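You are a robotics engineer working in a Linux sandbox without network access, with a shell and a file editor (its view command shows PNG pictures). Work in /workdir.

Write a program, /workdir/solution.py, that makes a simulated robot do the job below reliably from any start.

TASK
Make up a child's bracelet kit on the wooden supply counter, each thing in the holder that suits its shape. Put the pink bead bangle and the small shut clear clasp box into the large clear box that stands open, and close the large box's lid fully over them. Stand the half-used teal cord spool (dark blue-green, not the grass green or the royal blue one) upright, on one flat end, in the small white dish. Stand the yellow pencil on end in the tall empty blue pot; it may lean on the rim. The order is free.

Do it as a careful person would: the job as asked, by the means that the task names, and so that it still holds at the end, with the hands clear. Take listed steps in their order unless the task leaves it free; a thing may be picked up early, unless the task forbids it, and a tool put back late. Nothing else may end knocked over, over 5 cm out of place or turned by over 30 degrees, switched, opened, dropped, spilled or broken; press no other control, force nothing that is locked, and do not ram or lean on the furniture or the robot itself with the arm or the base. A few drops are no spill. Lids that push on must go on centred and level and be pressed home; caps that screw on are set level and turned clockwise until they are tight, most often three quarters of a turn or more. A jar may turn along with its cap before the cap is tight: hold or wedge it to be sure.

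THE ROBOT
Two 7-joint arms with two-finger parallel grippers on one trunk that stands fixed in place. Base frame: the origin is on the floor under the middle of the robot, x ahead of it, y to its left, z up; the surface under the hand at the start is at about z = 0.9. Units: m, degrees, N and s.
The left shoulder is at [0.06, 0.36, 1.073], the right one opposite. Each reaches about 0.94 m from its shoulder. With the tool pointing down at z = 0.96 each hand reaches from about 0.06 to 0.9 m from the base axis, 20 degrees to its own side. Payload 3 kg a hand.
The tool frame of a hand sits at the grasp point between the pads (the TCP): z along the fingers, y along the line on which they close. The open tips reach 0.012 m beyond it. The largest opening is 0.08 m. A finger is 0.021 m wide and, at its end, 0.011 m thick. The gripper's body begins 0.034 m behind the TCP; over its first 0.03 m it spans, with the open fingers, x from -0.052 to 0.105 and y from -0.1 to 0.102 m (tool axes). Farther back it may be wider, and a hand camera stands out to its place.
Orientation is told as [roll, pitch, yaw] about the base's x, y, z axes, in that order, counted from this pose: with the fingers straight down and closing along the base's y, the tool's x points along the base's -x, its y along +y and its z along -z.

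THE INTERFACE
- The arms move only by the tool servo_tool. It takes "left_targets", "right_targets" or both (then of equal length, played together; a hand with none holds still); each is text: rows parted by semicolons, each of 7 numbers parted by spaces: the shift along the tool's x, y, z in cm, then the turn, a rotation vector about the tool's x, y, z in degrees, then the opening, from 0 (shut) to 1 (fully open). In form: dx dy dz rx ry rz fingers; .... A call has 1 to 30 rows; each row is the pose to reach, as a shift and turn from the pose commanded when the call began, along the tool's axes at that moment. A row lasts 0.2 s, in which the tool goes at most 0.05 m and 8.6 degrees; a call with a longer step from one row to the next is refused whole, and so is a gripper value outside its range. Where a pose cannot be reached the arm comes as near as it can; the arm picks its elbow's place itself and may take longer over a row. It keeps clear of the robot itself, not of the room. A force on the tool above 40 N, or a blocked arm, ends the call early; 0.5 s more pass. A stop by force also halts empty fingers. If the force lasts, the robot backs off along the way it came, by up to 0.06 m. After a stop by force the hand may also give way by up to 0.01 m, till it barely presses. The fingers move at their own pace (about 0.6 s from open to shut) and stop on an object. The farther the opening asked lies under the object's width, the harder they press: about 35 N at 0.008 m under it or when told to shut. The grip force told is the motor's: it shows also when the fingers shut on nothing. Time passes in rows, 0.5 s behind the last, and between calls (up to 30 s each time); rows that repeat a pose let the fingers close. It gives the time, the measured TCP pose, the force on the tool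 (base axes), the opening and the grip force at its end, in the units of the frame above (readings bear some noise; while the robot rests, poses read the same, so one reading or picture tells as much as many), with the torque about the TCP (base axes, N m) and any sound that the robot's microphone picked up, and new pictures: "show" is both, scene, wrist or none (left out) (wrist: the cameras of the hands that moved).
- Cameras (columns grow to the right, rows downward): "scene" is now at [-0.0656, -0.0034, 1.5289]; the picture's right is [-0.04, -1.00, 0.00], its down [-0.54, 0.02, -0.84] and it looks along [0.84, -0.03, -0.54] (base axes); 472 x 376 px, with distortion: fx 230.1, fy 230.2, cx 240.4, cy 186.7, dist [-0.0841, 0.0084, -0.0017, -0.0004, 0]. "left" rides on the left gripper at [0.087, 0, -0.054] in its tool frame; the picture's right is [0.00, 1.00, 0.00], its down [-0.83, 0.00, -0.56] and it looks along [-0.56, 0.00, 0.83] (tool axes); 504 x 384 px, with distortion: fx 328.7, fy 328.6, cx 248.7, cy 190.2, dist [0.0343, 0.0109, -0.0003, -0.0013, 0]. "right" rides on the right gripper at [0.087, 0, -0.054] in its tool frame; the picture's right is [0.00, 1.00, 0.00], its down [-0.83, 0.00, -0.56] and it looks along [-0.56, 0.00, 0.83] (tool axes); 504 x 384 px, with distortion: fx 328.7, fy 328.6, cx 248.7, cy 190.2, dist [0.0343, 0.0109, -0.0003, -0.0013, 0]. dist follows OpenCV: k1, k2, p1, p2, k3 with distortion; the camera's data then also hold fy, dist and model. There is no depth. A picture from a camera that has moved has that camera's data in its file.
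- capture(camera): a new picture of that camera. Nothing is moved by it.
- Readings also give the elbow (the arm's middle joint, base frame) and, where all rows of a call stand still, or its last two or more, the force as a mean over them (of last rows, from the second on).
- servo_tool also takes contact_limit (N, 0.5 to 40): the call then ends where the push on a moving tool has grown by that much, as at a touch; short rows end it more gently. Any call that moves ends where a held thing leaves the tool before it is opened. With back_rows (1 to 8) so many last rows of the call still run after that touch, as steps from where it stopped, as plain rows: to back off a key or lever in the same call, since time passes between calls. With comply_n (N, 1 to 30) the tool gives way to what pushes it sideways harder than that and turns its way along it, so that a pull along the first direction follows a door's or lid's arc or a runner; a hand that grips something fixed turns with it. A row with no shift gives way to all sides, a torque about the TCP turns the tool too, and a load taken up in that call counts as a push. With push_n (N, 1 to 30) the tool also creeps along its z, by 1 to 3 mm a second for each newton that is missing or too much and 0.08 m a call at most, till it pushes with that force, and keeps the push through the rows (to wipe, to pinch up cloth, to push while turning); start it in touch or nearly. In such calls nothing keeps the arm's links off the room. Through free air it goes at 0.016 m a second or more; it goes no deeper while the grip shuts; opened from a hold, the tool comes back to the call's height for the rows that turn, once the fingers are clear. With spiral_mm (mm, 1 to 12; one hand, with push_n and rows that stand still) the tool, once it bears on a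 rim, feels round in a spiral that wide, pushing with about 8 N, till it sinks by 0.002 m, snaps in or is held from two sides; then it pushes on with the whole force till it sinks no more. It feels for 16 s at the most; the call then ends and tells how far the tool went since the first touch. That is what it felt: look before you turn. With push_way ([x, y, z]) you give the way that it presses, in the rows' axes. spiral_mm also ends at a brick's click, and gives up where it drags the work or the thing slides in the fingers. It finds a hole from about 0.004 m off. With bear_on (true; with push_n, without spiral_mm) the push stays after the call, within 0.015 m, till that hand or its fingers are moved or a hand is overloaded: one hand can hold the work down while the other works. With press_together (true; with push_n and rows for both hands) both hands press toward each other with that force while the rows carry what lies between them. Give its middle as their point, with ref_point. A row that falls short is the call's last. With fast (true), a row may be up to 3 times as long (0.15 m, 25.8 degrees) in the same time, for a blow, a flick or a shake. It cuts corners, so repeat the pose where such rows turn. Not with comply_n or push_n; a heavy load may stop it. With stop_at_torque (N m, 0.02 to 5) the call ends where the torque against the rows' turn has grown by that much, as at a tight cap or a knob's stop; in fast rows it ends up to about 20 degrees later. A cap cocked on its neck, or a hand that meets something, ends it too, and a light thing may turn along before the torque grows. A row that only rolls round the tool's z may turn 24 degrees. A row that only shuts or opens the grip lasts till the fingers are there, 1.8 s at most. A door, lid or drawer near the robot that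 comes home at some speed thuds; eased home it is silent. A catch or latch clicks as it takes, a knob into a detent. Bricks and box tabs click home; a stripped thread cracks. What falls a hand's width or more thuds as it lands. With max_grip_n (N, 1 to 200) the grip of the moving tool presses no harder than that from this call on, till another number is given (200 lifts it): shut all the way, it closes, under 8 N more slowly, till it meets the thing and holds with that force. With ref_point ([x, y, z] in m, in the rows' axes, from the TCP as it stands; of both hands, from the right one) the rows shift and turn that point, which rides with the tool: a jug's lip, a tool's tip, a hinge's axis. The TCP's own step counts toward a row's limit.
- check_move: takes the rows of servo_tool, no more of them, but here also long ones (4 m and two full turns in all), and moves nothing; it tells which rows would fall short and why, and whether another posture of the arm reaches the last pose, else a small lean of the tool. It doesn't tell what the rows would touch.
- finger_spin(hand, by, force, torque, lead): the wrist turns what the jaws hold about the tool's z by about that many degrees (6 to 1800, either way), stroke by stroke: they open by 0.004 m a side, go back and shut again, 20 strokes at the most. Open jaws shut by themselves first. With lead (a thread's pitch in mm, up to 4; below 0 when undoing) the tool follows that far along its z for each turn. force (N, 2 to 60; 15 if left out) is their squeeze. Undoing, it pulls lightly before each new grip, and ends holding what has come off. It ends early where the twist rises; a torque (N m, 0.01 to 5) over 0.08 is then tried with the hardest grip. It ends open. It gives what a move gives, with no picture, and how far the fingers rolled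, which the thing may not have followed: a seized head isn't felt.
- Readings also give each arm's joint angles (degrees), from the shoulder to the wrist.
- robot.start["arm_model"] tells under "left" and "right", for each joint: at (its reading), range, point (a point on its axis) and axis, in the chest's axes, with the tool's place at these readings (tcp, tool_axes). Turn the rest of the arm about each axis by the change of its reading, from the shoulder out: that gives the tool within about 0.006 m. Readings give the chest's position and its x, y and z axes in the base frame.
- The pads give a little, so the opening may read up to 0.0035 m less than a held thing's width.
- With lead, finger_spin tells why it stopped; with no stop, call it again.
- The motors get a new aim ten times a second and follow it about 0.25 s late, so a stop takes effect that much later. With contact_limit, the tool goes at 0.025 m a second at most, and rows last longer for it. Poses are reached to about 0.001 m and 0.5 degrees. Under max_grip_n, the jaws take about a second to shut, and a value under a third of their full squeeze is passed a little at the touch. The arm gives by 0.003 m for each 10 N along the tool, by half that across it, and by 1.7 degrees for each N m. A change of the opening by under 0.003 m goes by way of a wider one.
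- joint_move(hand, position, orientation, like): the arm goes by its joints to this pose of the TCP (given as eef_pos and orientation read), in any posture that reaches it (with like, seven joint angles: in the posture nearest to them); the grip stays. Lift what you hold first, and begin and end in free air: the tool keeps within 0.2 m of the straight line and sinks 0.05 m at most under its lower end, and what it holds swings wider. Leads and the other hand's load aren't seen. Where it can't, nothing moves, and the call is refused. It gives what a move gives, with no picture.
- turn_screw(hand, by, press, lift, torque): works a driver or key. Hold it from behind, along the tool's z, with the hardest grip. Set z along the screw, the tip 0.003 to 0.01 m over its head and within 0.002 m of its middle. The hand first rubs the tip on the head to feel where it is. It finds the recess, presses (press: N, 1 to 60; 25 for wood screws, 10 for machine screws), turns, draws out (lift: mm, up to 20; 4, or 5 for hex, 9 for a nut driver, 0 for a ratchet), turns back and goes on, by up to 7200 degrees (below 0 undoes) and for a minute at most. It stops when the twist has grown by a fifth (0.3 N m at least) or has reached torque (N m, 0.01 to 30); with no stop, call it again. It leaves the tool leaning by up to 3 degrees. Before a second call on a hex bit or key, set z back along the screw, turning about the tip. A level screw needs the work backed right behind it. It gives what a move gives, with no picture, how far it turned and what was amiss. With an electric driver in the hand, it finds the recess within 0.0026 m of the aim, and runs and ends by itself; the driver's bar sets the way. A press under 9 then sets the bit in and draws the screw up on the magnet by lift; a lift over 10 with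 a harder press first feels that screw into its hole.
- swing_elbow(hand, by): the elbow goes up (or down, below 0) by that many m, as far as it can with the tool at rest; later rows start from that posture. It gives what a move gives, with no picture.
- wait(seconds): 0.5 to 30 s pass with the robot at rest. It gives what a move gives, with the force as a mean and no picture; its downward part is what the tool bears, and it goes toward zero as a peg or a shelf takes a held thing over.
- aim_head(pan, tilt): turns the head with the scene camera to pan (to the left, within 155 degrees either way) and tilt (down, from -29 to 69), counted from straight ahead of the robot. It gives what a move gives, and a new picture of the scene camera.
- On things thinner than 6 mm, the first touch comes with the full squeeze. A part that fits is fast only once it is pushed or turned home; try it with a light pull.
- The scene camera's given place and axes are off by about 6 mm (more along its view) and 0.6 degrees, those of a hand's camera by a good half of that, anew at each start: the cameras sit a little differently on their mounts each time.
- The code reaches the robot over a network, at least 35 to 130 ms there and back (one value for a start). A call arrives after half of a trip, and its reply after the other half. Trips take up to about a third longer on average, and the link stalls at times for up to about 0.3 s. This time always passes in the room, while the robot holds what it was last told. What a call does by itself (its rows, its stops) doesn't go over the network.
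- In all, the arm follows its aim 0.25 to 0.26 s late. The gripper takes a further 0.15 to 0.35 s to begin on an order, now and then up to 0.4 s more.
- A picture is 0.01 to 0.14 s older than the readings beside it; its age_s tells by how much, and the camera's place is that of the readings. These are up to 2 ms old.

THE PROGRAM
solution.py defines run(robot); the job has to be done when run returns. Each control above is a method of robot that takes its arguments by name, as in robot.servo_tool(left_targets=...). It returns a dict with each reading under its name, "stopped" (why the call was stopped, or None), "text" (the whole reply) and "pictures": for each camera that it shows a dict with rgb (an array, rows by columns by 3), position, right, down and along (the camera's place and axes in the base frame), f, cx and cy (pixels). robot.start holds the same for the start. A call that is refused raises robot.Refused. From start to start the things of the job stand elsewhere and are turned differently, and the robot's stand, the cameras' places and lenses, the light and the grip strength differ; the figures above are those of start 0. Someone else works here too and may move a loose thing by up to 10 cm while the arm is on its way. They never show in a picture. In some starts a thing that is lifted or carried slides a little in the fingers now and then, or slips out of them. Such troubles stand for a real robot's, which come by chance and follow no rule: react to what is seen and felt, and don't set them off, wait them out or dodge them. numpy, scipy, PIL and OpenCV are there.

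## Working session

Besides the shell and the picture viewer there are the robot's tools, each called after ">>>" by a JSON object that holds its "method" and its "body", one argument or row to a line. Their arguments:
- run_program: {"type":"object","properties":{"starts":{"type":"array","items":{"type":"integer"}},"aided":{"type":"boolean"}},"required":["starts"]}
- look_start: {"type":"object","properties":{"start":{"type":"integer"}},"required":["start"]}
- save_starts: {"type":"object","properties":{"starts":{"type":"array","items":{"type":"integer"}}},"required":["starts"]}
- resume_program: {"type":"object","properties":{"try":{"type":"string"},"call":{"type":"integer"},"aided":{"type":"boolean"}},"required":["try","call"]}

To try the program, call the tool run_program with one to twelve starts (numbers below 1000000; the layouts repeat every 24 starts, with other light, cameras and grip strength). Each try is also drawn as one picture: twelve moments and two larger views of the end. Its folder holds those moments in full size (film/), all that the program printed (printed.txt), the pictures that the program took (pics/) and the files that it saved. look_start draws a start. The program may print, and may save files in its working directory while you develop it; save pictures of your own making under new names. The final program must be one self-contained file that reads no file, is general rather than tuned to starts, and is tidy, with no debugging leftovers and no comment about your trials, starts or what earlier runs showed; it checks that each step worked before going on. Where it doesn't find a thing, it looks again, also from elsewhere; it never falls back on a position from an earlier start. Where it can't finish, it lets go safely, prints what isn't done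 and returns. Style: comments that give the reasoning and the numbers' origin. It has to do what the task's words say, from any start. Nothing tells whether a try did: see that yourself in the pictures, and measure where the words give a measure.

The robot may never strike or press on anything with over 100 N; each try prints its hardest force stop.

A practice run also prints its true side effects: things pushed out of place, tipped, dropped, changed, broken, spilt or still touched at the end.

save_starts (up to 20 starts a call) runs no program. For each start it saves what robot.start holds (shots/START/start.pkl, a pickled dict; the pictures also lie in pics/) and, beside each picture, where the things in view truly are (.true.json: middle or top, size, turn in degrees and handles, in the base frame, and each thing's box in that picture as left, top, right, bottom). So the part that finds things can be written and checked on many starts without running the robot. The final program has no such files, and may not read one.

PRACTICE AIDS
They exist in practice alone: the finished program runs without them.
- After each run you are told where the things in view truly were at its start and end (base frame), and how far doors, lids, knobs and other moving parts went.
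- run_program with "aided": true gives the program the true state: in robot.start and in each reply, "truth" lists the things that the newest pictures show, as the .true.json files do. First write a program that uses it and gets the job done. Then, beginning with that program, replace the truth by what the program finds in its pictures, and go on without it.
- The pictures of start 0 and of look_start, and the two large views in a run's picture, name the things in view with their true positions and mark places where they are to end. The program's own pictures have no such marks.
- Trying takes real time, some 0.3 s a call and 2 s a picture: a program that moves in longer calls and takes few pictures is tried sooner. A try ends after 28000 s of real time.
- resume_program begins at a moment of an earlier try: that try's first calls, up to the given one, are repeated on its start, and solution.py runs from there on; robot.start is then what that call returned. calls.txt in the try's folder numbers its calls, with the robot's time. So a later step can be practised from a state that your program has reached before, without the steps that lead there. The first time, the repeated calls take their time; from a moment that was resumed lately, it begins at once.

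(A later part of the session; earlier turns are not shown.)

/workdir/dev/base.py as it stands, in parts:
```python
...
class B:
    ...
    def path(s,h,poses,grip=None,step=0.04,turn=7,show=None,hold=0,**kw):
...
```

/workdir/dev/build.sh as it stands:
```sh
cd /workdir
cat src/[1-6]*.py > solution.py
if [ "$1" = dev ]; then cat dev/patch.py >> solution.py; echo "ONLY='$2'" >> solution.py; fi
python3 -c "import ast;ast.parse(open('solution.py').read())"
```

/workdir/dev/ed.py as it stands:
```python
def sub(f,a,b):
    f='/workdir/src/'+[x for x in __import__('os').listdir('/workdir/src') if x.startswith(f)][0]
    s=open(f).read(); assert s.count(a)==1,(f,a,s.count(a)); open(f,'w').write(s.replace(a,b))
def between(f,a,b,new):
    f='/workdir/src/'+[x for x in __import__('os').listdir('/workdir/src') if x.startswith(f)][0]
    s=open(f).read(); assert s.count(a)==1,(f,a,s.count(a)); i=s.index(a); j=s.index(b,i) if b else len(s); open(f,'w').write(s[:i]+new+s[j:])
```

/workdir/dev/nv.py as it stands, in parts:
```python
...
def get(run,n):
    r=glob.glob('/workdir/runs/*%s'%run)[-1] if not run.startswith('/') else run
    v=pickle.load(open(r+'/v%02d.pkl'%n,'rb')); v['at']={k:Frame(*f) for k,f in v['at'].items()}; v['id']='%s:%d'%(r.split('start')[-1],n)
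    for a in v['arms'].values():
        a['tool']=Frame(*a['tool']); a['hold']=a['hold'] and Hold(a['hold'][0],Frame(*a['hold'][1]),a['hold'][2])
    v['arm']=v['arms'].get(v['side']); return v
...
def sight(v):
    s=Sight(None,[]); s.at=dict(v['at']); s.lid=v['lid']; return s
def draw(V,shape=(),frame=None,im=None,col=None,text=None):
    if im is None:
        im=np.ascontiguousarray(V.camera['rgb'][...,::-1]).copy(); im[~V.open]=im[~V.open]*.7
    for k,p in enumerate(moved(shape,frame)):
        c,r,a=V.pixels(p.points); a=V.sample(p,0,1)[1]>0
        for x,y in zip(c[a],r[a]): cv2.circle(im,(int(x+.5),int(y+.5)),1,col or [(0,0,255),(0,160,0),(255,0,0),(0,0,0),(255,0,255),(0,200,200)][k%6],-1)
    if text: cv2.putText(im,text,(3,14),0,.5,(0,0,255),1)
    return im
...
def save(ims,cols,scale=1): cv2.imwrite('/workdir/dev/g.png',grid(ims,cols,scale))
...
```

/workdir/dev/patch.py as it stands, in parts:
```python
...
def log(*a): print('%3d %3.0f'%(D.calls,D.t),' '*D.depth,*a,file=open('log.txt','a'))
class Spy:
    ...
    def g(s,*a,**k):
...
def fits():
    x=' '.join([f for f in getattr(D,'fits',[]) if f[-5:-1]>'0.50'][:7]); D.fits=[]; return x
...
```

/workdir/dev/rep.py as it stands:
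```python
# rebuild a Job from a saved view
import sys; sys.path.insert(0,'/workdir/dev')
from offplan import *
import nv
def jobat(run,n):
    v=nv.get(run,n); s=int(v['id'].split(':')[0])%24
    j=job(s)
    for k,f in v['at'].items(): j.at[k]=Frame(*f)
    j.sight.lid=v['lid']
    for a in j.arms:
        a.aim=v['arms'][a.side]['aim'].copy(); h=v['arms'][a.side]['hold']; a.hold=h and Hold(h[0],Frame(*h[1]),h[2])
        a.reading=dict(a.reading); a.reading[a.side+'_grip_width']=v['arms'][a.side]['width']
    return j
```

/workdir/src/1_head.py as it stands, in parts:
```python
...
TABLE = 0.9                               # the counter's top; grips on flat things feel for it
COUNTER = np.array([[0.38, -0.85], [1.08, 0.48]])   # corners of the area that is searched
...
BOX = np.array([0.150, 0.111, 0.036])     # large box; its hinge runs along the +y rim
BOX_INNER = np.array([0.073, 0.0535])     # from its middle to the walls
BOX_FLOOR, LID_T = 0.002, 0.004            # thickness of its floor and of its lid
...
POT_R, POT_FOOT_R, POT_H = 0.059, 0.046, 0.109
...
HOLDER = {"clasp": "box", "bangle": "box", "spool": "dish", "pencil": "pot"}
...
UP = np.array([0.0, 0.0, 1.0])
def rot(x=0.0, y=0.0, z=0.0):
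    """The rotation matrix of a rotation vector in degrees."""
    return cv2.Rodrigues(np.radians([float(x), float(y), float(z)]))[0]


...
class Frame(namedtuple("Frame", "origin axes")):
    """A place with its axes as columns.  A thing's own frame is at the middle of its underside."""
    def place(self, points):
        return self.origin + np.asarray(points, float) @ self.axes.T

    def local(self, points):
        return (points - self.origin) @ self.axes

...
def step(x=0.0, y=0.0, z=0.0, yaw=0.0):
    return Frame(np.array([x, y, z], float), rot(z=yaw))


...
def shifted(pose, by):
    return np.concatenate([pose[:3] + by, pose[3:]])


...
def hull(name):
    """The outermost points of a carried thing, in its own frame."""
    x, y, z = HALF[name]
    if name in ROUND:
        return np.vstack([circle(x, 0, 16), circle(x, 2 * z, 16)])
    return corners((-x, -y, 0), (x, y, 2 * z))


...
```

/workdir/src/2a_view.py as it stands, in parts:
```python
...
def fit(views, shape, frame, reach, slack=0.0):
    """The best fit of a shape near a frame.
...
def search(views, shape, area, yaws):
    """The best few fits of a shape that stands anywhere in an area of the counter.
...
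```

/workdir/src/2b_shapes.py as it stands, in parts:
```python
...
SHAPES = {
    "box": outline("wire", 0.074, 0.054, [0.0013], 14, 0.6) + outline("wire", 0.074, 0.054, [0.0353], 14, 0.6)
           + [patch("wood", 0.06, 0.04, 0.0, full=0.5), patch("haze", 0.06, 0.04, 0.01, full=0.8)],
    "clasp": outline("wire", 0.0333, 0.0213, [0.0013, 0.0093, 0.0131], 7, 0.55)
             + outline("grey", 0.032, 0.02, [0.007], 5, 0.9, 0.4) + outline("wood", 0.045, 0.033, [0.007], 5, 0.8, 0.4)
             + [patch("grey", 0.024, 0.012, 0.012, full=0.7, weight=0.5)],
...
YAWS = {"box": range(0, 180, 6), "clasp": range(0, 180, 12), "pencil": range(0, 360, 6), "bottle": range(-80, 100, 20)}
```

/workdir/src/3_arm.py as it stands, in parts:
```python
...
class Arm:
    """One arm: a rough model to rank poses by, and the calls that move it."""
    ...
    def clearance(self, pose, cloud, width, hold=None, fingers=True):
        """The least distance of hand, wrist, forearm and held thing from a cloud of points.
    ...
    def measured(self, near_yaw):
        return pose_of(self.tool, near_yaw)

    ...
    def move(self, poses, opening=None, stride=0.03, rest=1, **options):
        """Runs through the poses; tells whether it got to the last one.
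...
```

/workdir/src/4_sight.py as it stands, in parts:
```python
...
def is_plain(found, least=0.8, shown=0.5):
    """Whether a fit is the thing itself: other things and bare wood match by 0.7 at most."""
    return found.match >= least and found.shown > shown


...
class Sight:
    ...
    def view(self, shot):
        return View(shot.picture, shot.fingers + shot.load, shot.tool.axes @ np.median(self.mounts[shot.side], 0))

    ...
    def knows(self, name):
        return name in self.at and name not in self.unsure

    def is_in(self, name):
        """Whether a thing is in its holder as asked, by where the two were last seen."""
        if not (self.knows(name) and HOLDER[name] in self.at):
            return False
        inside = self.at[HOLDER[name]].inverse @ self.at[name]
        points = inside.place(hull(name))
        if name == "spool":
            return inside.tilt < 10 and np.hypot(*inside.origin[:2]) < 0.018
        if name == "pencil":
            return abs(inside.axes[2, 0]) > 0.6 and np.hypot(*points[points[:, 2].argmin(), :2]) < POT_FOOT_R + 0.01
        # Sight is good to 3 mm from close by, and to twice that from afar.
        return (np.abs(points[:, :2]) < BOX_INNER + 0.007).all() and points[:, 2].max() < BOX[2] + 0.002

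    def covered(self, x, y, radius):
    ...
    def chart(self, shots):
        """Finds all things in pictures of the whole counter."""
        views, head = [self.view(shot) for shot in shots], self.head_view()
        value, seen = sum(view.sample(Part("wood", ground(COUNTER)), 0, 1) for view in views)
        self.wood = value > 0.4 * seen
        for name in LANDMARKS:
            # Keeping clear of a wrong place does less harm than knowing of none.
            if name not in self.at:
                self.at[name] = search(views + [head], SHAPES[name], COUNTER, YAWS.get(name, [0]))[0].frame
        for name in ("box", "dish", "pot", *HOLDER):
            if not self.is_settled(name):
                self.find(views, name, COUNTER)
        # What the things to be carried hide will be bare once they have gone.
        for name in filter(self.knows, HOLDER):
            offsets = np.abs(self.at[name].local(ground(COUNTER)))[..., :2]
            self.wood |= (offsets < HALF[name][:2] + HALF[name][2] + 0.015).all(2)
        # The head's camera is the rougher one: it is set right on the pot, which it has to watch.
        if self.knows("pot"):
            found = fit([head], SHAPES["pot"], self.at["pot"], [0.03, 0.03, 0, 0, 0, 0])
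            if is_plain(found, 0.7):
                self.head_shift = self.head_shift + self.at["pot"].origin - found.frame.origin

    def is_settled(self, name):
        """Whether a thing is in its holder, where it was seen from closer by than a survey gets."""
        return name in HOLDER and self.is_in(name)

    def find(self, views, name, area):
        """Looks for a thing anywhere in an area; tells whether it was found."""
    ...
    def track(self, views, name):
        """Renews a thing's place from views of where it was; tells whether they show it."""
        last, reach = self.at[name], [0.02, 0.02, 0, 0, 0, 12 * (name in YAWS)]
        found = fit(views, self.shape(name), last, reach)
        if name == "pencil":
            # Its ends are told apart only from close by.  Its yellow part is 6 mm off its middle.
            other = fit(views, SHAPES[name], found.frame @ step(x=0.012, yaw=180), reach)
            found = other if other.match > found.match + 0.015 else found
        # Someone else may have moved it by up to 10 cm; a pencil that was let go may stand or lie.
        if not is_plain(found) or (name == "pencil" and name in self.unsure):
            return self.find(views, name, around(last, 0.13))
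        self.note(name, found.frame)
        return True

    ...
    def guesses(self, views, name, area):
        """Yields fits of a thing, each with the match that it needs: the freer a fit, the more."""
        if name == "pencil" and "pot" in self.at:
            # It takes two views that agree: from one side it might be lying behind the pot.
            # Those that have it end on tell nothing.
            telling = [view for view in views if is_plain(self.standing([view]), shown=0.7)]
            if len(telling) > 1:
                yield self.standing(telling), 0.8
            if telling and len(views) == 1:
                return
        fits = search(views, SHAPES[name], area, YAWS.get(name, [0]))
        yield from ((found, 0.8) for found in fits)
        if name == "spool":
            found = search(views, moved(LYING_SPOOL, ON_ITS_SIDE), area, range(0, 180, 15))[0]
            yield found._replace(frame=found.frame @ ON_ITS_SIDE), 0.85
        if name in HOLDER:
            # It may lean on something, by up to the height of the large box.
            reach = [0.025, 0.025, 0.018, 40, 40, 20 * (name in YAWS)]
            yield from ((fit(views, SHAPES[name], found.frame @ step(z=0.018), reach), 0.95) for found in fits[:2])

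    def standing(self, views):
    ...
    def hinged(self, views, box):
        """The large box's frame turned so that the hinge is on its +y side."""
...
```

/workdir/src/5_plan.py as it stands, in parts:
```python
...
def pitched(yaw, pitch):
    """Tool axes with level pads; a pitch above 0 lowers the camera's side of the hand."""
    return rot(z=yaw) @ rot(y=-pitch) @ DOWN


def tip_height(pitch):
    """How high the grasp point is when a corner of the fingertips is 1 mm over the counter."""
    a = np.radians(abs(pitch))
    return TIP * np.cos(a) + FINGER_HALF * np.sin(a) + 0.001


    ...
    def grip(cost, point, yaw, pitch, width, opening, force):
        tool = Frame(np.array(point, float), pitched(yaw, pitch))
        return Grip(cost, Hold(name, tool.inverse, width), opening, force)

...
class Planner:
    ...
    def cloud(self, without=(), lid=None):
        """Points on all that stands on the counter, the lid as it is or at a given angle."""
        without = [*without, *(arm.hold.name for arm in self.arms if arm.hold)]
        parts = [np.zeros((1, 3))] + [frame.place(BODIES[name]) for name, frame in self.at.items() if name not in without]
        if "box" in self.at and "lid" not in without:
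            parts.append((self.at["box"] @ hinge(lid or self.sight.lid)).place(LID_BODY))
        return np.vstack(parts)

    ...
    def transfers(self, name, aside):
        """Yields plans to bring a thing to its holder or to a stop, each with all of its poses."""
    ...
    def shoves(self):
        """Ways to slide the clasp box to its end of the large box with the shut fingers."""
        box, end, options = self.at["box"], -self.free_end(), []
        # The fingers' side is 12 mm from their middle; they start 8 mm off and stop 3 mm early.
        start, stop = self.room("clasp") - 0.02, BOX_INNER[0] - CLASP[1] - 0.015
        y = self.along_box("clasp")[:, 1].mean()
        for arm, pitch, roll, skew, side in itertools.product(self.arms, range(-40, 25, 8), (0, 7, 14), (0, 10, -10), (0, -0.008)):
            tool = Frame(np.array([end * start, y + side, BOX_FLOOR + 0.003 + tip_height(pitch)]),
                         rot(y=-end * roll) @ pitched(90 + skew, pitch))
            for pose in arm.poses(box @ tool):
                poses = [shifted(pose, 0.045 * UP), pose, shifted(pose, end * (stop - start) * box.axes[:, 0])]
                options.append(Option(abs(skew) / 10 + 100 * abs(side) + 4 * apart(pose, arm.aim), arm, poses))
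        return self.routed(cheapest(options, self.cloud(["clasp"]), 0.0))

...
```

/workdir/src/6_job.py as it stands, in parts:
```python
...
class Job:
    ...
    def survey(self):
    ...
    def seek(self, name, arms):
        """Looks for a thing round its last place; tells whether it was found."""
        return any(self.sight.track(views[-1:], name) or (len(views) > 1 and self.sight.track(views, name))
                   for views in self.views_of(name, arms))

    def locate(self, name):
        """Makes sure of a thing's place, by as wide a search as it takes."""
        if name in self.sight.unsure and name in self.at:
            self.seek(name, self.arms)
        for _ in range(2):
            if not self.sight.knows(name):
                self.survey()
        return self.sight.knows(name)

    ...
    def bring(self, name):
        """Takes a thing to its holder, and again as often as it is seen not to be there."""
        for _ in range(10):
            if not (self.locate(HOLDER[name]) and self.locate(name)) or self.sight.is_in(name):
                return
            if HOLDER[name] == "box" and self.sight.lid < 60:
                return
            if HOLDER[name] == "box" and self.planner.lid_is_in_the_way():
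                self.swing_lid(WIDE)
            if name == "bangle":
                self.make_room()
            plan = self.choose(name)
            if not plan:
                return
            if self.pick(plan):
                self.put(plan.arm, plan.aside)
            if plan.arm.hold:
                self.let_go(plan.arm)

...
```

```bash
cd /workdir && cat > /tmp/e.py <<'E'
import sys; sys.path.insert(0,'/workdir/dev')
from ed import *
between('4','''            # Its ends are told apart only from close by.''','''        # Someone else may have moved it by up''','''            # A glint can pass for its ferrule: a change of ends or a shift along it has to fit
            # clearly better than what was known.  Its yellow part is 6 mm off its middle.
            firm = fit(views, SHAPES[name], last, [0.004, *reach[1:]])
            turned = fit(views, SHAPES[name], firm.frame @ step(x=0.012, yaw=180), [0.006, 0.004, 0, 0, 0, 3])
            found = [firm, turned, found][np.argmax([firm.match, turned.match - 0.025, found.match - 0.05])]
''')
sub('4','''            if not self.is_settled(name):
                self.find(views, name, COUNTER)
''','''            if not (self.is_settled(name) or self.find(views, name, COUNTER)):
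                self.suspect(views, name)
''')
sub('4','''    def is_settled(self, name):''','''    def suspect(self, views, name):
        """Takes the best of the doubtful fits as a place to keep clear of and to look at closely."""
        found = search(views, SHAPES[name], COUNTER, YAWS.get(name, [0]))[0]
        if name not in self.at or (name in HOLDER and found.match > 0.6):
            self.at[name] = self.hinged(views, found.frame) if name == "box" else found.frame

    def is_settled(self, name):''')
sub('4','''        # Someone else may have moved it by up to 10 cm; a pencil that was let go may stand or lie.
        if not is_plain(found) or (name == "pencil" and name in self.unsure):''','''        # Someone else may have moved it by up to 10 cm.  A pencil that was let go may stand or
        # lie, and a box that was only suspected may have its lid on either side.
        if not is_plain(found) or (name in ("pencil", "box") and name in self.unsure):''')
sub('6','''        if name in self.sight.unsure and name in self.at:
            self.seek(name, self.arms)
        for _ in range(2):
            if not self.sight.knows(name):
                self.survey()
        return self.sight.knows(name)''','''        for search_again in (False, True, True):
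            if search_again and not self.sight.knows(name):
                self.survey()
            if name in self.sight.unsure and name in self.at:
                self.seek(name, self.arms)
        return self.sight.knows(name)''')
E
python3 /tmp/e.py
cat > /tmp/t1.py <<'E'
import sys; sys.path.insert(0,'/workdir/dev')
from rep import *
print(open('/workdir/runs/021_start132/log.txt').read().split('land [')[1][:900])
for n in (13,14):
    j=jobat('021_start132',n); print(n,j.at['box'].origin,j.at['box'].yaw,j.at['clasp'].origin,j.at['clasp'].yaw,j.arms[0].aim)
j=jobat('021_start132',13)
o,w=next(j.planner.shoves()); print(o.cost,o.poses)
for p in o.poses: print(o.arm.clearance(p,j.planner.cloud(['clasp']),0.0),o.arm.clearance(p,j.planner.cloud(['clasp','lid']),0.0), j.at['box'].local(p[:3]))
v=nv.get('021_start132',14); print(v['T']['card box'],v['T']['clasp box'])
nv.save([nv.draw(nv.view(nv.get('021_start132',n))) for n in (13,14,15)],3,1)
j=jobat('020_start113',20); v=nv.get('020_start113',20)
print(j.at['box'].local(j.at['bangle'].place(hull('bangle'))).max(0),j.at['box'].local(j.at['bangle'].place(hull('bangle'))).min(0),v['T']['bead bangle'])
for p,poses in itertools.islice(j.planner.transfers('bangle',False),2): print(p.arm.side,p.pose,p.grip.hold.frame.origin)
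E
OMP_NUM_THREADS=1 python3 /tmp/t1.py
```

```text
 0.815 -0.196  0.915 63.907  0.     0.   ] 
 36  87    feel -> True left 4.2 mm 
 40  92    track -> v12 box True 1.18(0.66) err 0 -0 °-0 tilt 0/0 
 40  92    track -> v12 clasp True 1.24(0.97) err 0 -1 °-0 tilt 0/0 
 42  96   land -> True 
 46 106    track -> v13 box True 1.22(0.65) err 0 -0 °-1 tilt 0/0 
 46 106    track -> v13 clasp True 1.25(0.97) err -0 -1 °-1 tilt 0/0 
 47 113    feel -> False left 0.3 mm 
 48 117     ~~ card box [0.808, -0.189, 0.918] [0.821, -0.191, 0.918] -12.0 0
 48 117     ~~ clasp box [0.816, -0.194, 0.906] [0.838, -0.199, 0.906] -115.0 0
 48 117    feel -> True left 19.9 mm 
 51 120    track -> v14 box True 1.21(0.68) err 0 -1 °-0 tilt 0/0 
 51 120    track -> v14 clasp True 1.25(0.97) err -0 -0 °-1 tilt 0/0 
 51 120   make_room -> room -0.012 
 52 120   choose -> bangle right  [  0.552  -0.394   0.915 135.      7.071   7.071] cpu 26
 54 151   track -> v15 b
13 [ 0.808 -0.189  0.9  ] -12.106708004633575 [ 0.816 -0.195  0.902] 63.76005899649904 [ 0.767 -0.184  0.963 68.083 -1.656 -6.742]
14 [ 0.808 -0.189  0.9  ] -12.672690233660386 [ 0.842 -0.2    0.902] 63.76005899649904 [ 0.793 -0.19   0.978 67.635 -1.548 -6.661]
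3.9383790414575968 [array([ 0.767, -0.184,  0.963, 67.893, -1.468, -6.844]), array([ 0.767, -0.184,  0.918, 67.893, -1.468, -6.844]), array([ 0.82 , -0.196,  0.918, 67.893, -1.468, -6.844])]
0.02146712426662919 0.023474961384855123 [-0.041 -0.004  0.063]
0.004679539002204813 0.004679539002204813 [-0.041 -0.004  0.018]
0.005409667050888536 0.005409667050888536 [ 0.013 -0.004  0.018]
{'name': 'card box', 'centre': [0.821, -0.191, 0.918], 'size': [0.15, 0.111, 0.036], 'yaw': -12.0, 'tilt': 0, 'foot_top_z': [0.9, 0.936]} {'name': 'clasp box', 'centre': [0.838, -0.199, 0.906], 'size': [0.068, 0.045, 0.009], 'yaw': -115.0, 'tilt': 0, 'foot_top_z': [0.902, 0.911]}
[-0.004  0.003  0.029] [-0.07  -0.053 -0.019] {'name': 'bead bangle', 'centre': [0.48, -0.011, 0.927], 'size': [0.066, 0.066, 0.008], 'yaw': 178.0, 'tilt': 44, 'foot_top_z': [0.895, 0.96]}
```

View /workdir/dev/g.png

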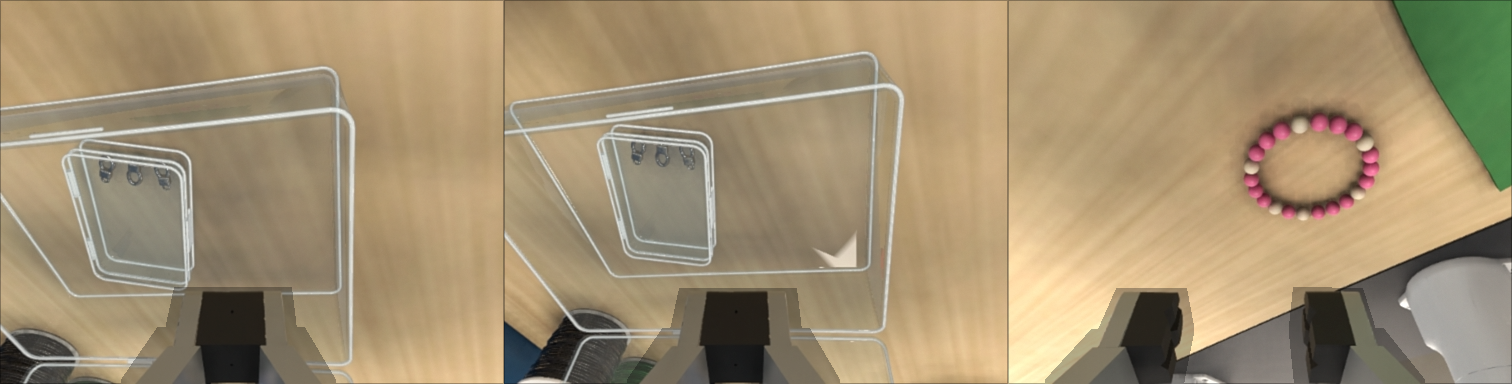

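```bash
cd /workdir && sed -n 44,50p runs/021_start132/calls.txt | cut -c1-200; cat src/1_head.py src/3_arm.py > solution.py; cat >> solution.py <<'E'

def run(robot):
    np.set_printoptions(precision=4,suppress=True)
    a=Arm.__new__(Arm); a.robot=robot; a.side='right'; a.reading=robot.start; a.aim=a.measured(68.); a.opening=0.; a.hold=None
    p0=a.aim.copy(); print(p0)
    for k in range(1,11):
        a.move([shifted(p0,k*0.005*np.array([0.978,-0.21,0]))],stride=0.002,rest=2,show='wrist' if k in (4,7) else 'none')
        r=a.reading; T={t['name']:t for t in r.get('truth',[])}
        print(k,r['right_eef_pos'],r['right_ft_force'],r['right_moment'],[T[n]['centre'] for n in ('card box','clasp box') if n in T])
        if np.linalg.norm(r['right_ft_force'])>8: break
E
```

```text
44 103.5 s servo_tool
45 105.9 s servo_tool
46 106.0 s capture
47 112.6 s servo_tool
48 117.3 s servo_tool
49 118.1 s servo_tool
50 119.7 s servo_tool
```

>>> {"method": "resume_program", "body": {
  "try": "021_start132",
  "call": 47,
  "aided": true
}}

```text
start 132: the program ran to its end; ended at 128 s after 10 calls; force stops 0; side effects: card box is still touched; picture: runs/022_start132/film.png
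truly, at the start (base frame, m): bead bangle middle [0.53, -0.414, 0.904], turned 134.0 degrees; card box middle [0.808, -0.189, 0.918], turned -12.0 degrees; clasp box middle [0.56, -0.123, 0.904], turned -89.0 degrees; card box lid middle [0.823, -0.122, 0.991], turned to 100.1 degrees (shut 0.0, open 170.0); half-used cord spool middle [0.447, 0.132, 0.923], turned -57.0 degrees; sorting dish middle [0.73, 0.042, 0.916], turned 18.0 degrees; pencil middle [0.527, 0.156, 0.904], turned -75.0 degrees; spare tool pot middle [0.656, 0.182, 0.955], turned 79.0 degrees; spray bottle trigger middle [0.814, -0.304, 1.125], turned to -0.0 degrees (shut 0.0, open 20.0); spray bottle middle [0.82, -0.34, 1.035], turned -80.0 degrees; bead jar lid middle [0.8, 0.21, 0.994], turned -90.0 degrees; lobster clasp middle [0.572, -0.146, 0.903], turned -104.0 degrees; lobster clasp middle [0.56, -0.147, 0.903], turned 84.0 degrees; lobster clasp middle [0.549, -0.147, 0.903], turned -81.0 degrees; clasp box lid middle [0.56, -0.123, 0.912], turned to -0.0 degrees (shut 0.0, open 170.0); microfibre cloth middle [0.557, -0.582, 0.903]
truly, at the end (base frame, m): bead bangle middle [0.53, -0.414, 0.904], turned 134.0 degrees; card box middle [0.835, -0.194, 0.918], turned -12.0 degrees; clasp box middle [0.851, -0.202, 0.906], turned -114.0 degrees; card box lid middle [0.849, -0.126, 0.99], turned to 101.4 degrees (shut 0.0, open 170.0); half-used cord spool middle [0.447, 0.132, 0.923], turned -57.0 degrees; sorting dish middle [0.73, 0.042, 0.916], turned 18.0 degrees; pencil middle [0.527, 0.156, 0.904], turned -75.0 degrees; spare tool pot middle [0.656, 0.182, 0.955], turned 79.0 degrees; lobster clasp middle [0.831, -0.219, 0.905], turned -107.0 degrees; clasp box lid middle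 [0.851, -0.202, 0.914], turned to -0.0 degrees (shut 0.0, open 170.0); lobster clasp middle [0.841, -0.224, 0.905], turned 60.0 degrees; lobster clasp middle [0.852, -0.229, 0.905], turned -127.0 degrees; cord spool middle [0.953, -0.108, 0.923], turned 40.0 degrees; spray bottle middle [0.82, -0.34, 1.035], turned -80.0 degrees; grass green cord spool middle [0.952, -0.046, 0.923], turned 35.0 degrees; royal blue cord spool middle [0.954, 0.022, 0.923], turned 137.0 degrees
truly, parts that move: card box lid turns from 0 (shut) to 170 (open) degrees: 100.1 at the start, 100.1 to 101.4 on the way, 101.4 at the end; spray bottle trigger turns from 0 (shut) to 20 (open) degrees: -0 at the start, -0 to -0 on the way, -0 at the end; clasp box lid turns from 0 (shut) to 170 (open) degrees: -0 at the start, -0 to -0 on the way, -0 at the end; top supply unit drawer slides from 0 (shut) to 475 (open) mm: 0 at the start, 0 to 0 on the way, 0 at the end; second supply unit drawer slides from 0 (shut) to 475 (open) mm: 0 at the start, 0 to 0 on the way, 0 at the end
[ 0.7669 -0.1844  0.918  68.1156 -1.2691 -6.9246]
1 [0.7715, -0.1857, 0.918] [0.6, 0.3, -0.2] [-0.04, 0.0, 0.01] [[0.808, -0.189, 0.918], [0.816, -0.194, 0.906]]
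2 [0.7769, -0.1863, 0.9176] [0.4, -0.9, -0.6] [0.03, -0.02, 0.02] [[0.808, -0.189, 0.918], [0.816, -0.194, 0.906]]
3 [0.781, -0.1875, 0.918] [-0.6, 0.3, 0.3] [-0.01, -0.01, -0.02] [[0.808, -0.189, 0.918], [0.816, -0.194, 0.906]]
4 [0.7866, -0.1886, 0.9186] [0.3, 0.2, 1.1] [-0.01, 0.11, -0.01] [[0.81, -0.19, 0.918], [0.822, -0.196, 0.906]]
5 [0.7912, -0.1898, 0.9184] [-1.2, 0.2, 3.0] [0.02, 0.13, -0.01] [[0.813, -0.19, 0.918], [0.826, -0.197, 0.906]]
6 [0.7965, -0.1909, 0.9183] [0.3, 0.4, 2.9] [0.07, 0.12, -0.02] [[0.817, -0.191, 0.918], [0.832, -0.198, 0.906]]
7 [0.8012, -0.1916, 0.9184] [-1.1, 0.0, 3.3] [0.05, 0.11, 0.05] [[0.822, -0.191, 0.918], [0.836, -0.198, 0.906]]
8 [0.8062, -0.1928, 0.9185] [-0.1, -0.2, 3.5] [0.03, 0.1, -0.01] [[0.826, -0.192, 0.918], [0.841, -0.199, 0.906]]
9 [0.8112, -0.1937, 0.9187] [-1.6, 0.3, 4.0] [0.05, 0.18, -0.01] [[0.831, -0.193, 0.918], [0.846, -0.2, 0.906]]
10 [0.8155, -0.1955, 0.9186] [-1.2, -0.3, 3.8] [0.07, 0.19, -0.01] [[0.835, -0.194, 0.918], [0.851, -0.202, 0.906]]
```

```bash
cd /workdir && cat src/1_head.py src/3_arm.py > solution.py; cat >> solution.py <<'E'

def run(robot):
    np.set_printoptions(precision=4,suppress=True)
    a=Arm.__new__(Arm); a.robot=robot; a.side='right'; a.reading=robot.start; a.aim=a.measured(68.); a.opening=0.; a.hold=None
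    p0=a.aim.copy(); print(p0)
    r=robot.wait(seconds=3); print(r['right_ft_force'],r['right_moment'])
    a.move([shifted(p0,0.028*np.array([0.978,-0.21,0]))],stride=0.002,rest=2)
    for k in range(3):
        r=robot.wait(seconds=3); print(r['right_ft_force'],r['right_moment'])
    for k in range(4):
        a.move([shifted(a.aim,0.001*UP)],rest=2)
        r=robot.wait(seconds=3); print('up',r['right_eef_pos'],r['right_ft_force'],r['right_moment'])
    a.move([shifted(p0,0.028*np.array([0.978,-0.21,0]))],stride=0.002,rest=2)
    print(robot.joint_move(hand='left',position=[0.60,0.02,1.02],orientation=[-55,0,-30])['text'][:200])
    robot.capture(camera='left')
E
```

```text
(no output)
```

View /workdir/runs/022_start132/film.png

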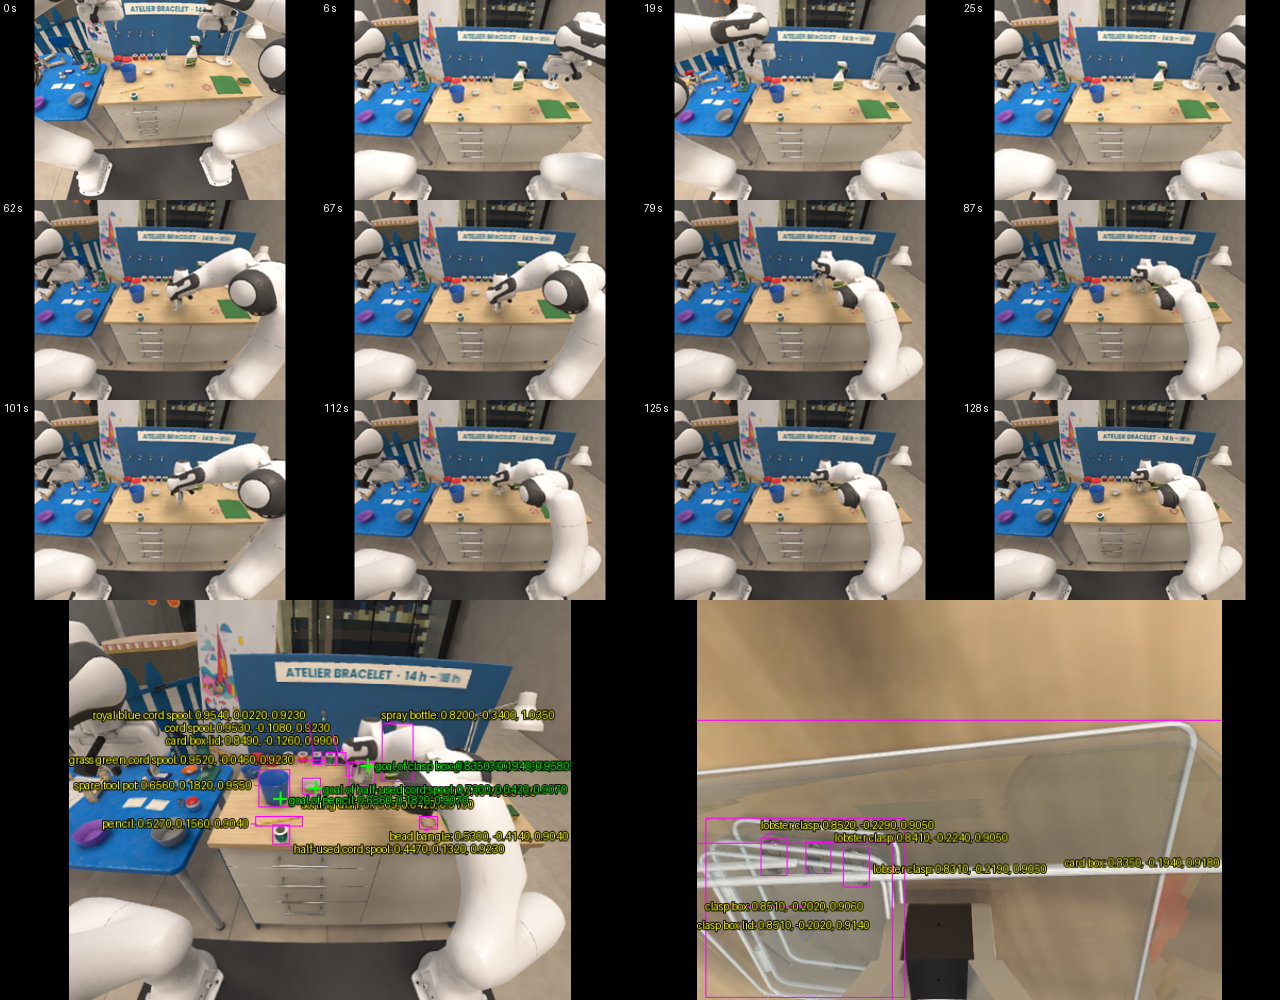

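>>> {"method": "resume_program", "body": {
  "try": "021_start132",
  "call": 47
}}

```text
start 132: the program ran to its end; ended at 154 s after 16 calls; force stops 0; side effects: spare pot was pushed out of place; card box is still touched; spare pot is still touched; picture: runs/023_start132/film.png
truly, at the start (base frame, m): bead bangle middle [0.53, -0.414, 0.904], turned 134.0 degrees; card box middle [0.808, -0.189, 0.918], turned -12.0 degrees; clasp box middle [0.56, -0.123, 0.904], turned -89.0 degrees; card box lid middle [0.823, -0.122, 0.991], turned to 100.1 degrees (shut 0.0, open 170.0); half-used cord spool middle [0.447, 0.132, 0.923], turned -57.0 degrees; sorting dish middle [0.73, 0.042, 0.916], turned 18.0 degrees; pencil middle [0.527, 0.156, 0.904], turned -75.0 degrees; spare tool pot middle [0.656, 0.182, 0.955], turned 79.0 degrees; spray bottle trigger middle [0.814, -0.304, 1.125], turned to -0.0 degrees (shut 0.0, open 20.0); spray bottle middle [0.82, -0.34, 1.035], turned -80.0 degrees; bead jar lid middle [0.8, 0.21, 0.994], turned -90.0 degrees; lobster clasp middle [0.572, -0.146, 0.903], turned -104.0 degrees; lobster clasp middle [0.56, -0.147, 0.903], turned 84.0 degrees; lobster clasp middle [0.549, -0.147, 0.903], turned -81.0 degrees; clasp box lid middle [0.56, -0.123, 0.912], turned to -0.0 degrees (shut 0.0, open 170.0); microfibre cloth middle [0.557, -0.582, 0.903]
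truly, at the end (base frame, m): bead bangle middle [0.53, -0.414, 0.904], turned 134.0 degrees; card box middle [0.816, -0.191, 0.918], turned -12.0 degrees; clasp box middle [0.831, -0.198, 0.906], turned -115.0 degrees; half-used cord spool middle [0.447, 0.132, 0.923], turned -57.0 degrees; sorting dish middle [0.73, 0.042, 0.916], turned 18.0 degrees; pencil middle [0.527, 0.156, 0.904], turned -75.0 degrees; spare tool pot middle [0.659, 0.141, 0.969], turned 77.0 degrees; lobster clasp middle [0.811, -0.215, 0.905], turned -108.0 degrees; clasp box lid middle [0.831, -0.198, 0.914], turned to -0.0 degrees (shut 0.0, open 170.0); lobster clasp middle [0.821, -0.219, 0.905], turned 59.0 degrees; lobster clasp middle [0.831, -0.224, 0.905], turned -128.0 degrees; spray bottle middle [0.82, -0.34, 1.035], turned -80.0 degrees; cord spool middle [0.953, -0.108, 0.923], turned 40.0 degrees; grass green cord spool middle [0.952, -0.046, 0.923], turned 35.0 degrees; top supply unit drawer middle [0.647, 0.07, 0.779], slid to 0.0 (shut 0.0, open 0.475); bead jar lid middle [0.8, 0.21, 0.994], turned -90.0 degrees
truly, parts that move: card box lid turns from 0 (shut) to 170 (open) degrees: 100.1 at the start, 100.1 to 101.1 on the way, 101.1 at the end; spray bottle trigger turns from 0 (shut) to 20 (open) degrees: -0 at the start, -0 to -0 on the way, -0 at the end; clasp box lid turns from 0 (shut) to 170 (open) degrees: -0 at the start, -0 to -0 on the way, -0 at the end; top supply unit drawer slides from 0 (shut) to 475 (open) mm: 0 at the start, 0 to 0 on the way, 0 at the end
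[ 0.7669 -0.1844  0.918  68.1156 -1.2691 -6.9246]
[-0.3, 0.2, 0.7] [0.01, 0.01, -0.05]
[0.4, -0.2, 1.5] [0.03, 0.11, 0.03]
[0.1, -0.4, 1.6] [0.04, 0.11, 0.01]
[0.1, -0.9, 2.3] [0.05, 0.1, -0.03]
up [0.7942, -0.1902, 0.919] [-0.6, -0.3, 1.7] [0.0, 0.04, 0.0]
up [0.7941, -0.1904, 0.9201] [-0.6, 0.7, -0.2] [0.05, 0.0, 0.02]
up [0.794, -0.1904, 0.9214] [-0.6, 0.5, -0.3] [0.02, -0.01, -0.02]
up [0.7942, -0.1903, 0.9221] [0.2, 0.3, -0.6] [-0.01, 0.01, 0.01]
t: 153.7
left_eef_pos: [0.6013, 0.02, 1.024]
left_orientation: [-52.6, 0.3, -29.7]
left_ft_force: [-0.9, 1.9, 9.2]
left_moment: [1.31, -0.35, 0.22]
left_grip_width: 0.08
left_grasp_force: 0.1
left_joi
```

```bash
cd /workdir && ls runs/023_start132/pics | tail -4; python3 -c "
import cv2,glob
f=sorted(glob.glob('runs/023_start132/pics/*left.png'))[-1]
cv2.imwrite('dev/g.png',cv2.resize(cv2.imread(f),None,fx=2.4,fy=2.4,interpolation=cv2.INTER_CUBIC))"
```

```text
083_left.json
083_left.png
```

View /workdir/dev/g.png

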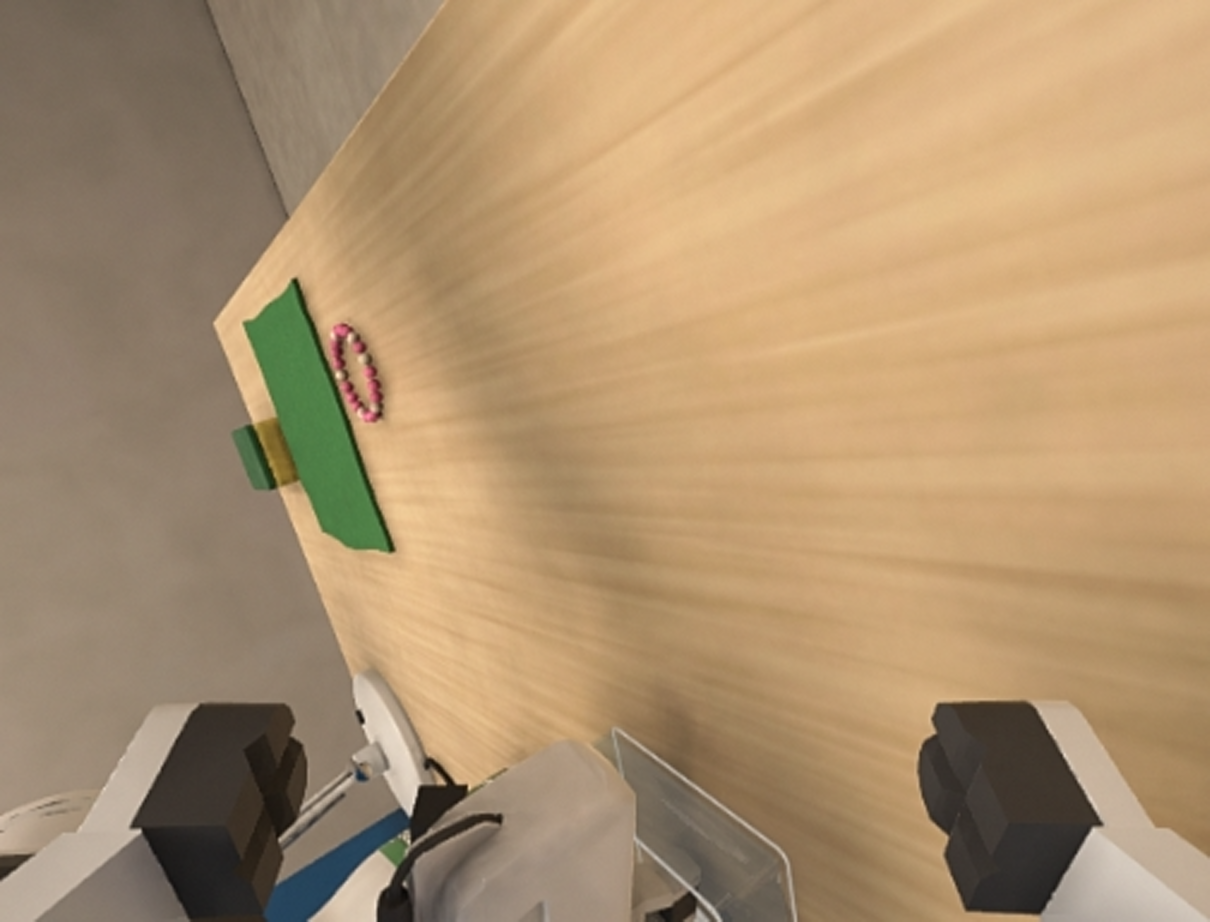

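```bash
cd /workdir && cat > /tmp/e.py <<'E'
import sys; sys.path.insert(0,'/workdir/dev')
from ed import *
sub('5','''        for arm, pitch, roll, skew, side in itertools.product(self.arms, range(-40, 25, 8), (0, 7, 14), (0, 10, -10), (0, -0.008)):
            tool = Frame(np.array([end * start, y + side, BOX_FLOOR + 0.003 + tip_height(pitch)]),
                         rot(y=-end * roll) @ pitched(90 + skew, pitch))
''','''        kinds = itertools.product(self.arms, range(-40, 25, 8), (0, 4, 7), (0, 10, -10), (0, -0.008))
        for arm, pitch, roll, skew, side in kinds:
            # Leaning back gives reach; the hand then has to be higher, to pass over the end wall.
            height = BOX_FLOOR + 0.003 + 0.0005 * roll + tip_height(pitch)
            tool = Frame(np.array([end * start, y + side, height]), rot(y=-end * roll) @ pitched(90 + skew, pitch))
''')
sub('4','''        points = inside.place(hull(name))
        if name == "spool":''','''        points = inside.place(hull(name))
        foot = points[points[:, 2].argmin()]
        if name == "spool":''')
sub('4','''np.hypot(*points[points[:, 2].argmin(), :2]) < POT_FOOT_R + 0.01''','''np.hypot(*foot[:2]) < POT_FOOT_R + 0.01''')
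sub('4','''        return (np.abs(points[:, :2]) < BOX_INNER + 0.007).all() and points[:, 2].max() < BOX[2] + 0.002
''','''        within = np.abs([points.mean(0)[:2], foot[:2]]) < BOX_INNER + [[-0.005], [0.007]]
        return within.all() and foot[2] < BOX[2] - 0.008

    def sticks_out(self, name):
        """Whether a thing in the large box leans on its wall and stands over the rim."""
        return HOLDER[name] == "box" and self.at[name].place(hull(name))[:, 2].max() > TABLE + BOX[2] + 0.002
''')
sub('4','''            yield from ((fit(views, SHAPES[name], found.frame @ step(z=0.018), reach), 0.95) for found in fits[:2])
''','''            for found in fits[:2]:
                found = fit(views, SHAPES[name], found.frame @ step(z=0.018), reach)
                # Depth is told poorly: what seems sunk into the counter is so much nearer.
                sunk = max(TABLE - found.frame.place(hull(name))[:, 2].min(), 0)
                back = views[-1].eye - found.frame.origin
                yield found._replace(frame=step(*back * sunk / back[2]) @ found.frame), 0.95
''')
sub('6','''            if not (self.locate(HOLDER[name]) and self.locate(name)) or self.sight.is_in(name):
                return
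''','''            if not (self.locate(HOLDER[name]) and self.locate(name)):
                return
            if self.sight.is_in(name) and not self.sight.sticks_out(name):
                return
''')
E
python3 /tmp/e.py
cat > /tmp/t1.py <<'E'
import sys; sys.path.insert(0,'/workdir/dev')
from rep import *
j=jobat('021_start132',13)
o,w=next(j.planner.shoves()); print(o.cost,o.poses)
j=jobat('020_start113',19); v=nv.get('020_start113',19); V=nv.view(v)
print(j.sight.track([V],'bangle'), j.at['bangle'].place([0,0,.004]), j.at['bangle'].tilt,j.sight.is_in('bangle'),j.sight.sticks_out('bangle'))
print(j.at['box'].local(j.at['bangle'].place(hull('bangle'))).max(0),j.at['box'].local(j.at['bangle'].place(hull('bangle'))).min(0),v['T']['bead bangle'])
for aside in (False,True):
  for p,poses in itertools.islice(j.planner.transfers('bangle',aside),2): print(aside,p.arm.side,p.pose,p.grip.hold.frame.origin)
nv.save([nv.draw(V,SHAPES['bangle'],j.at['bangle'])],1,2)
E
OMP_NUM_THREADS=1 python3 /tmp/t1.py
```

```text
3.816250719127261 [array([ 0.767, -0.184,  0.967, 67.893, -1.468, -6.844]), array([ 0.767, -0.184,  0.921, 67.893, -1.468, -6.844]), array([ 0.82 , -0.196,  0.921, 67.893, -1.468, -6.844])]
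True [ 0.481 -0.008  0.924] 38.97628946931738 True True
[-0.001 -0.006  0.047] [-0.066 -0.062  0.   ] {'name': 'bead bangle', 'centre': [0.48, -0.011, 0.927], 'size': [0.066, 0.066, 0.008], 'yaw': 178.0, 'tilt': 44, 'foot_top_z': [0.895, 0.96]}
False right [  0.508  -0.013   0.938  61.966 -18.532  -1.184] [0.006 0.029 0.015]
False right [  0.508  -0.013   0.938  61.966 -18.532  -1.184] [0.006 0.029 0.015]
True right [  0.508  -0.013   0.938  61.966 -18.532  -1.184] [0.006 0.029 0.015]
True right [  0.508  -0.013   0.938  61.966 -18.532  -1.184] [0.006 0.029 0.015]
```

View /workdir/dev/g.png

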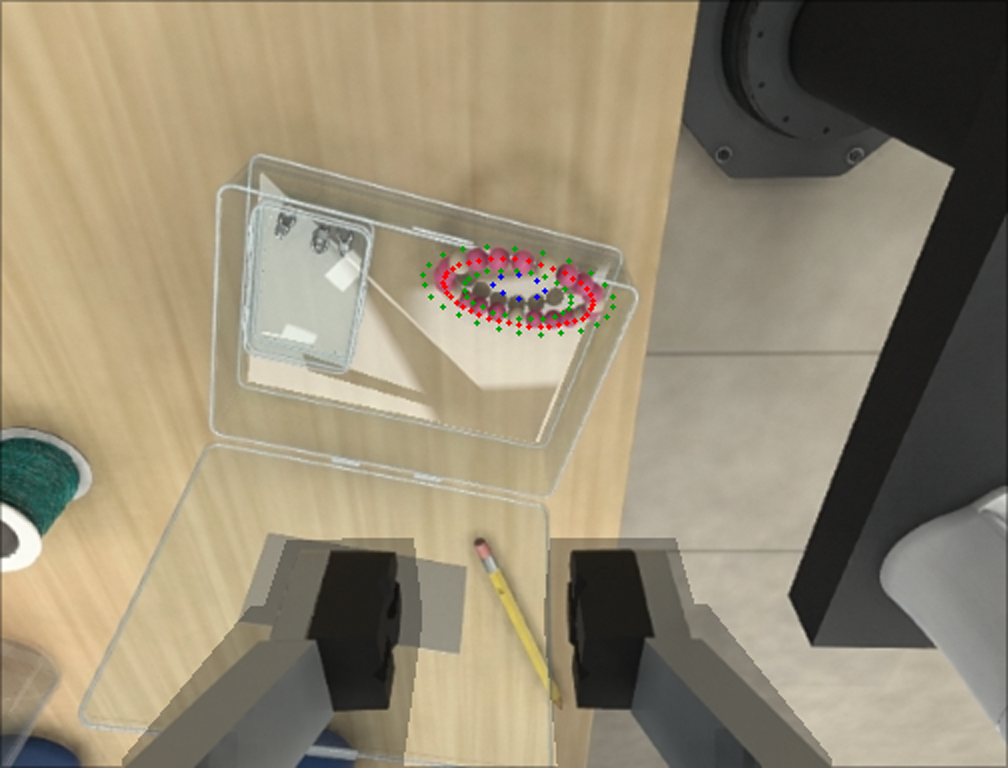

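```bash
cd /workdir && sh dev/build.sh dev && python3 -c "import ast;ast.parse(open('solution.py').read())"
```

```text
(no output)
```

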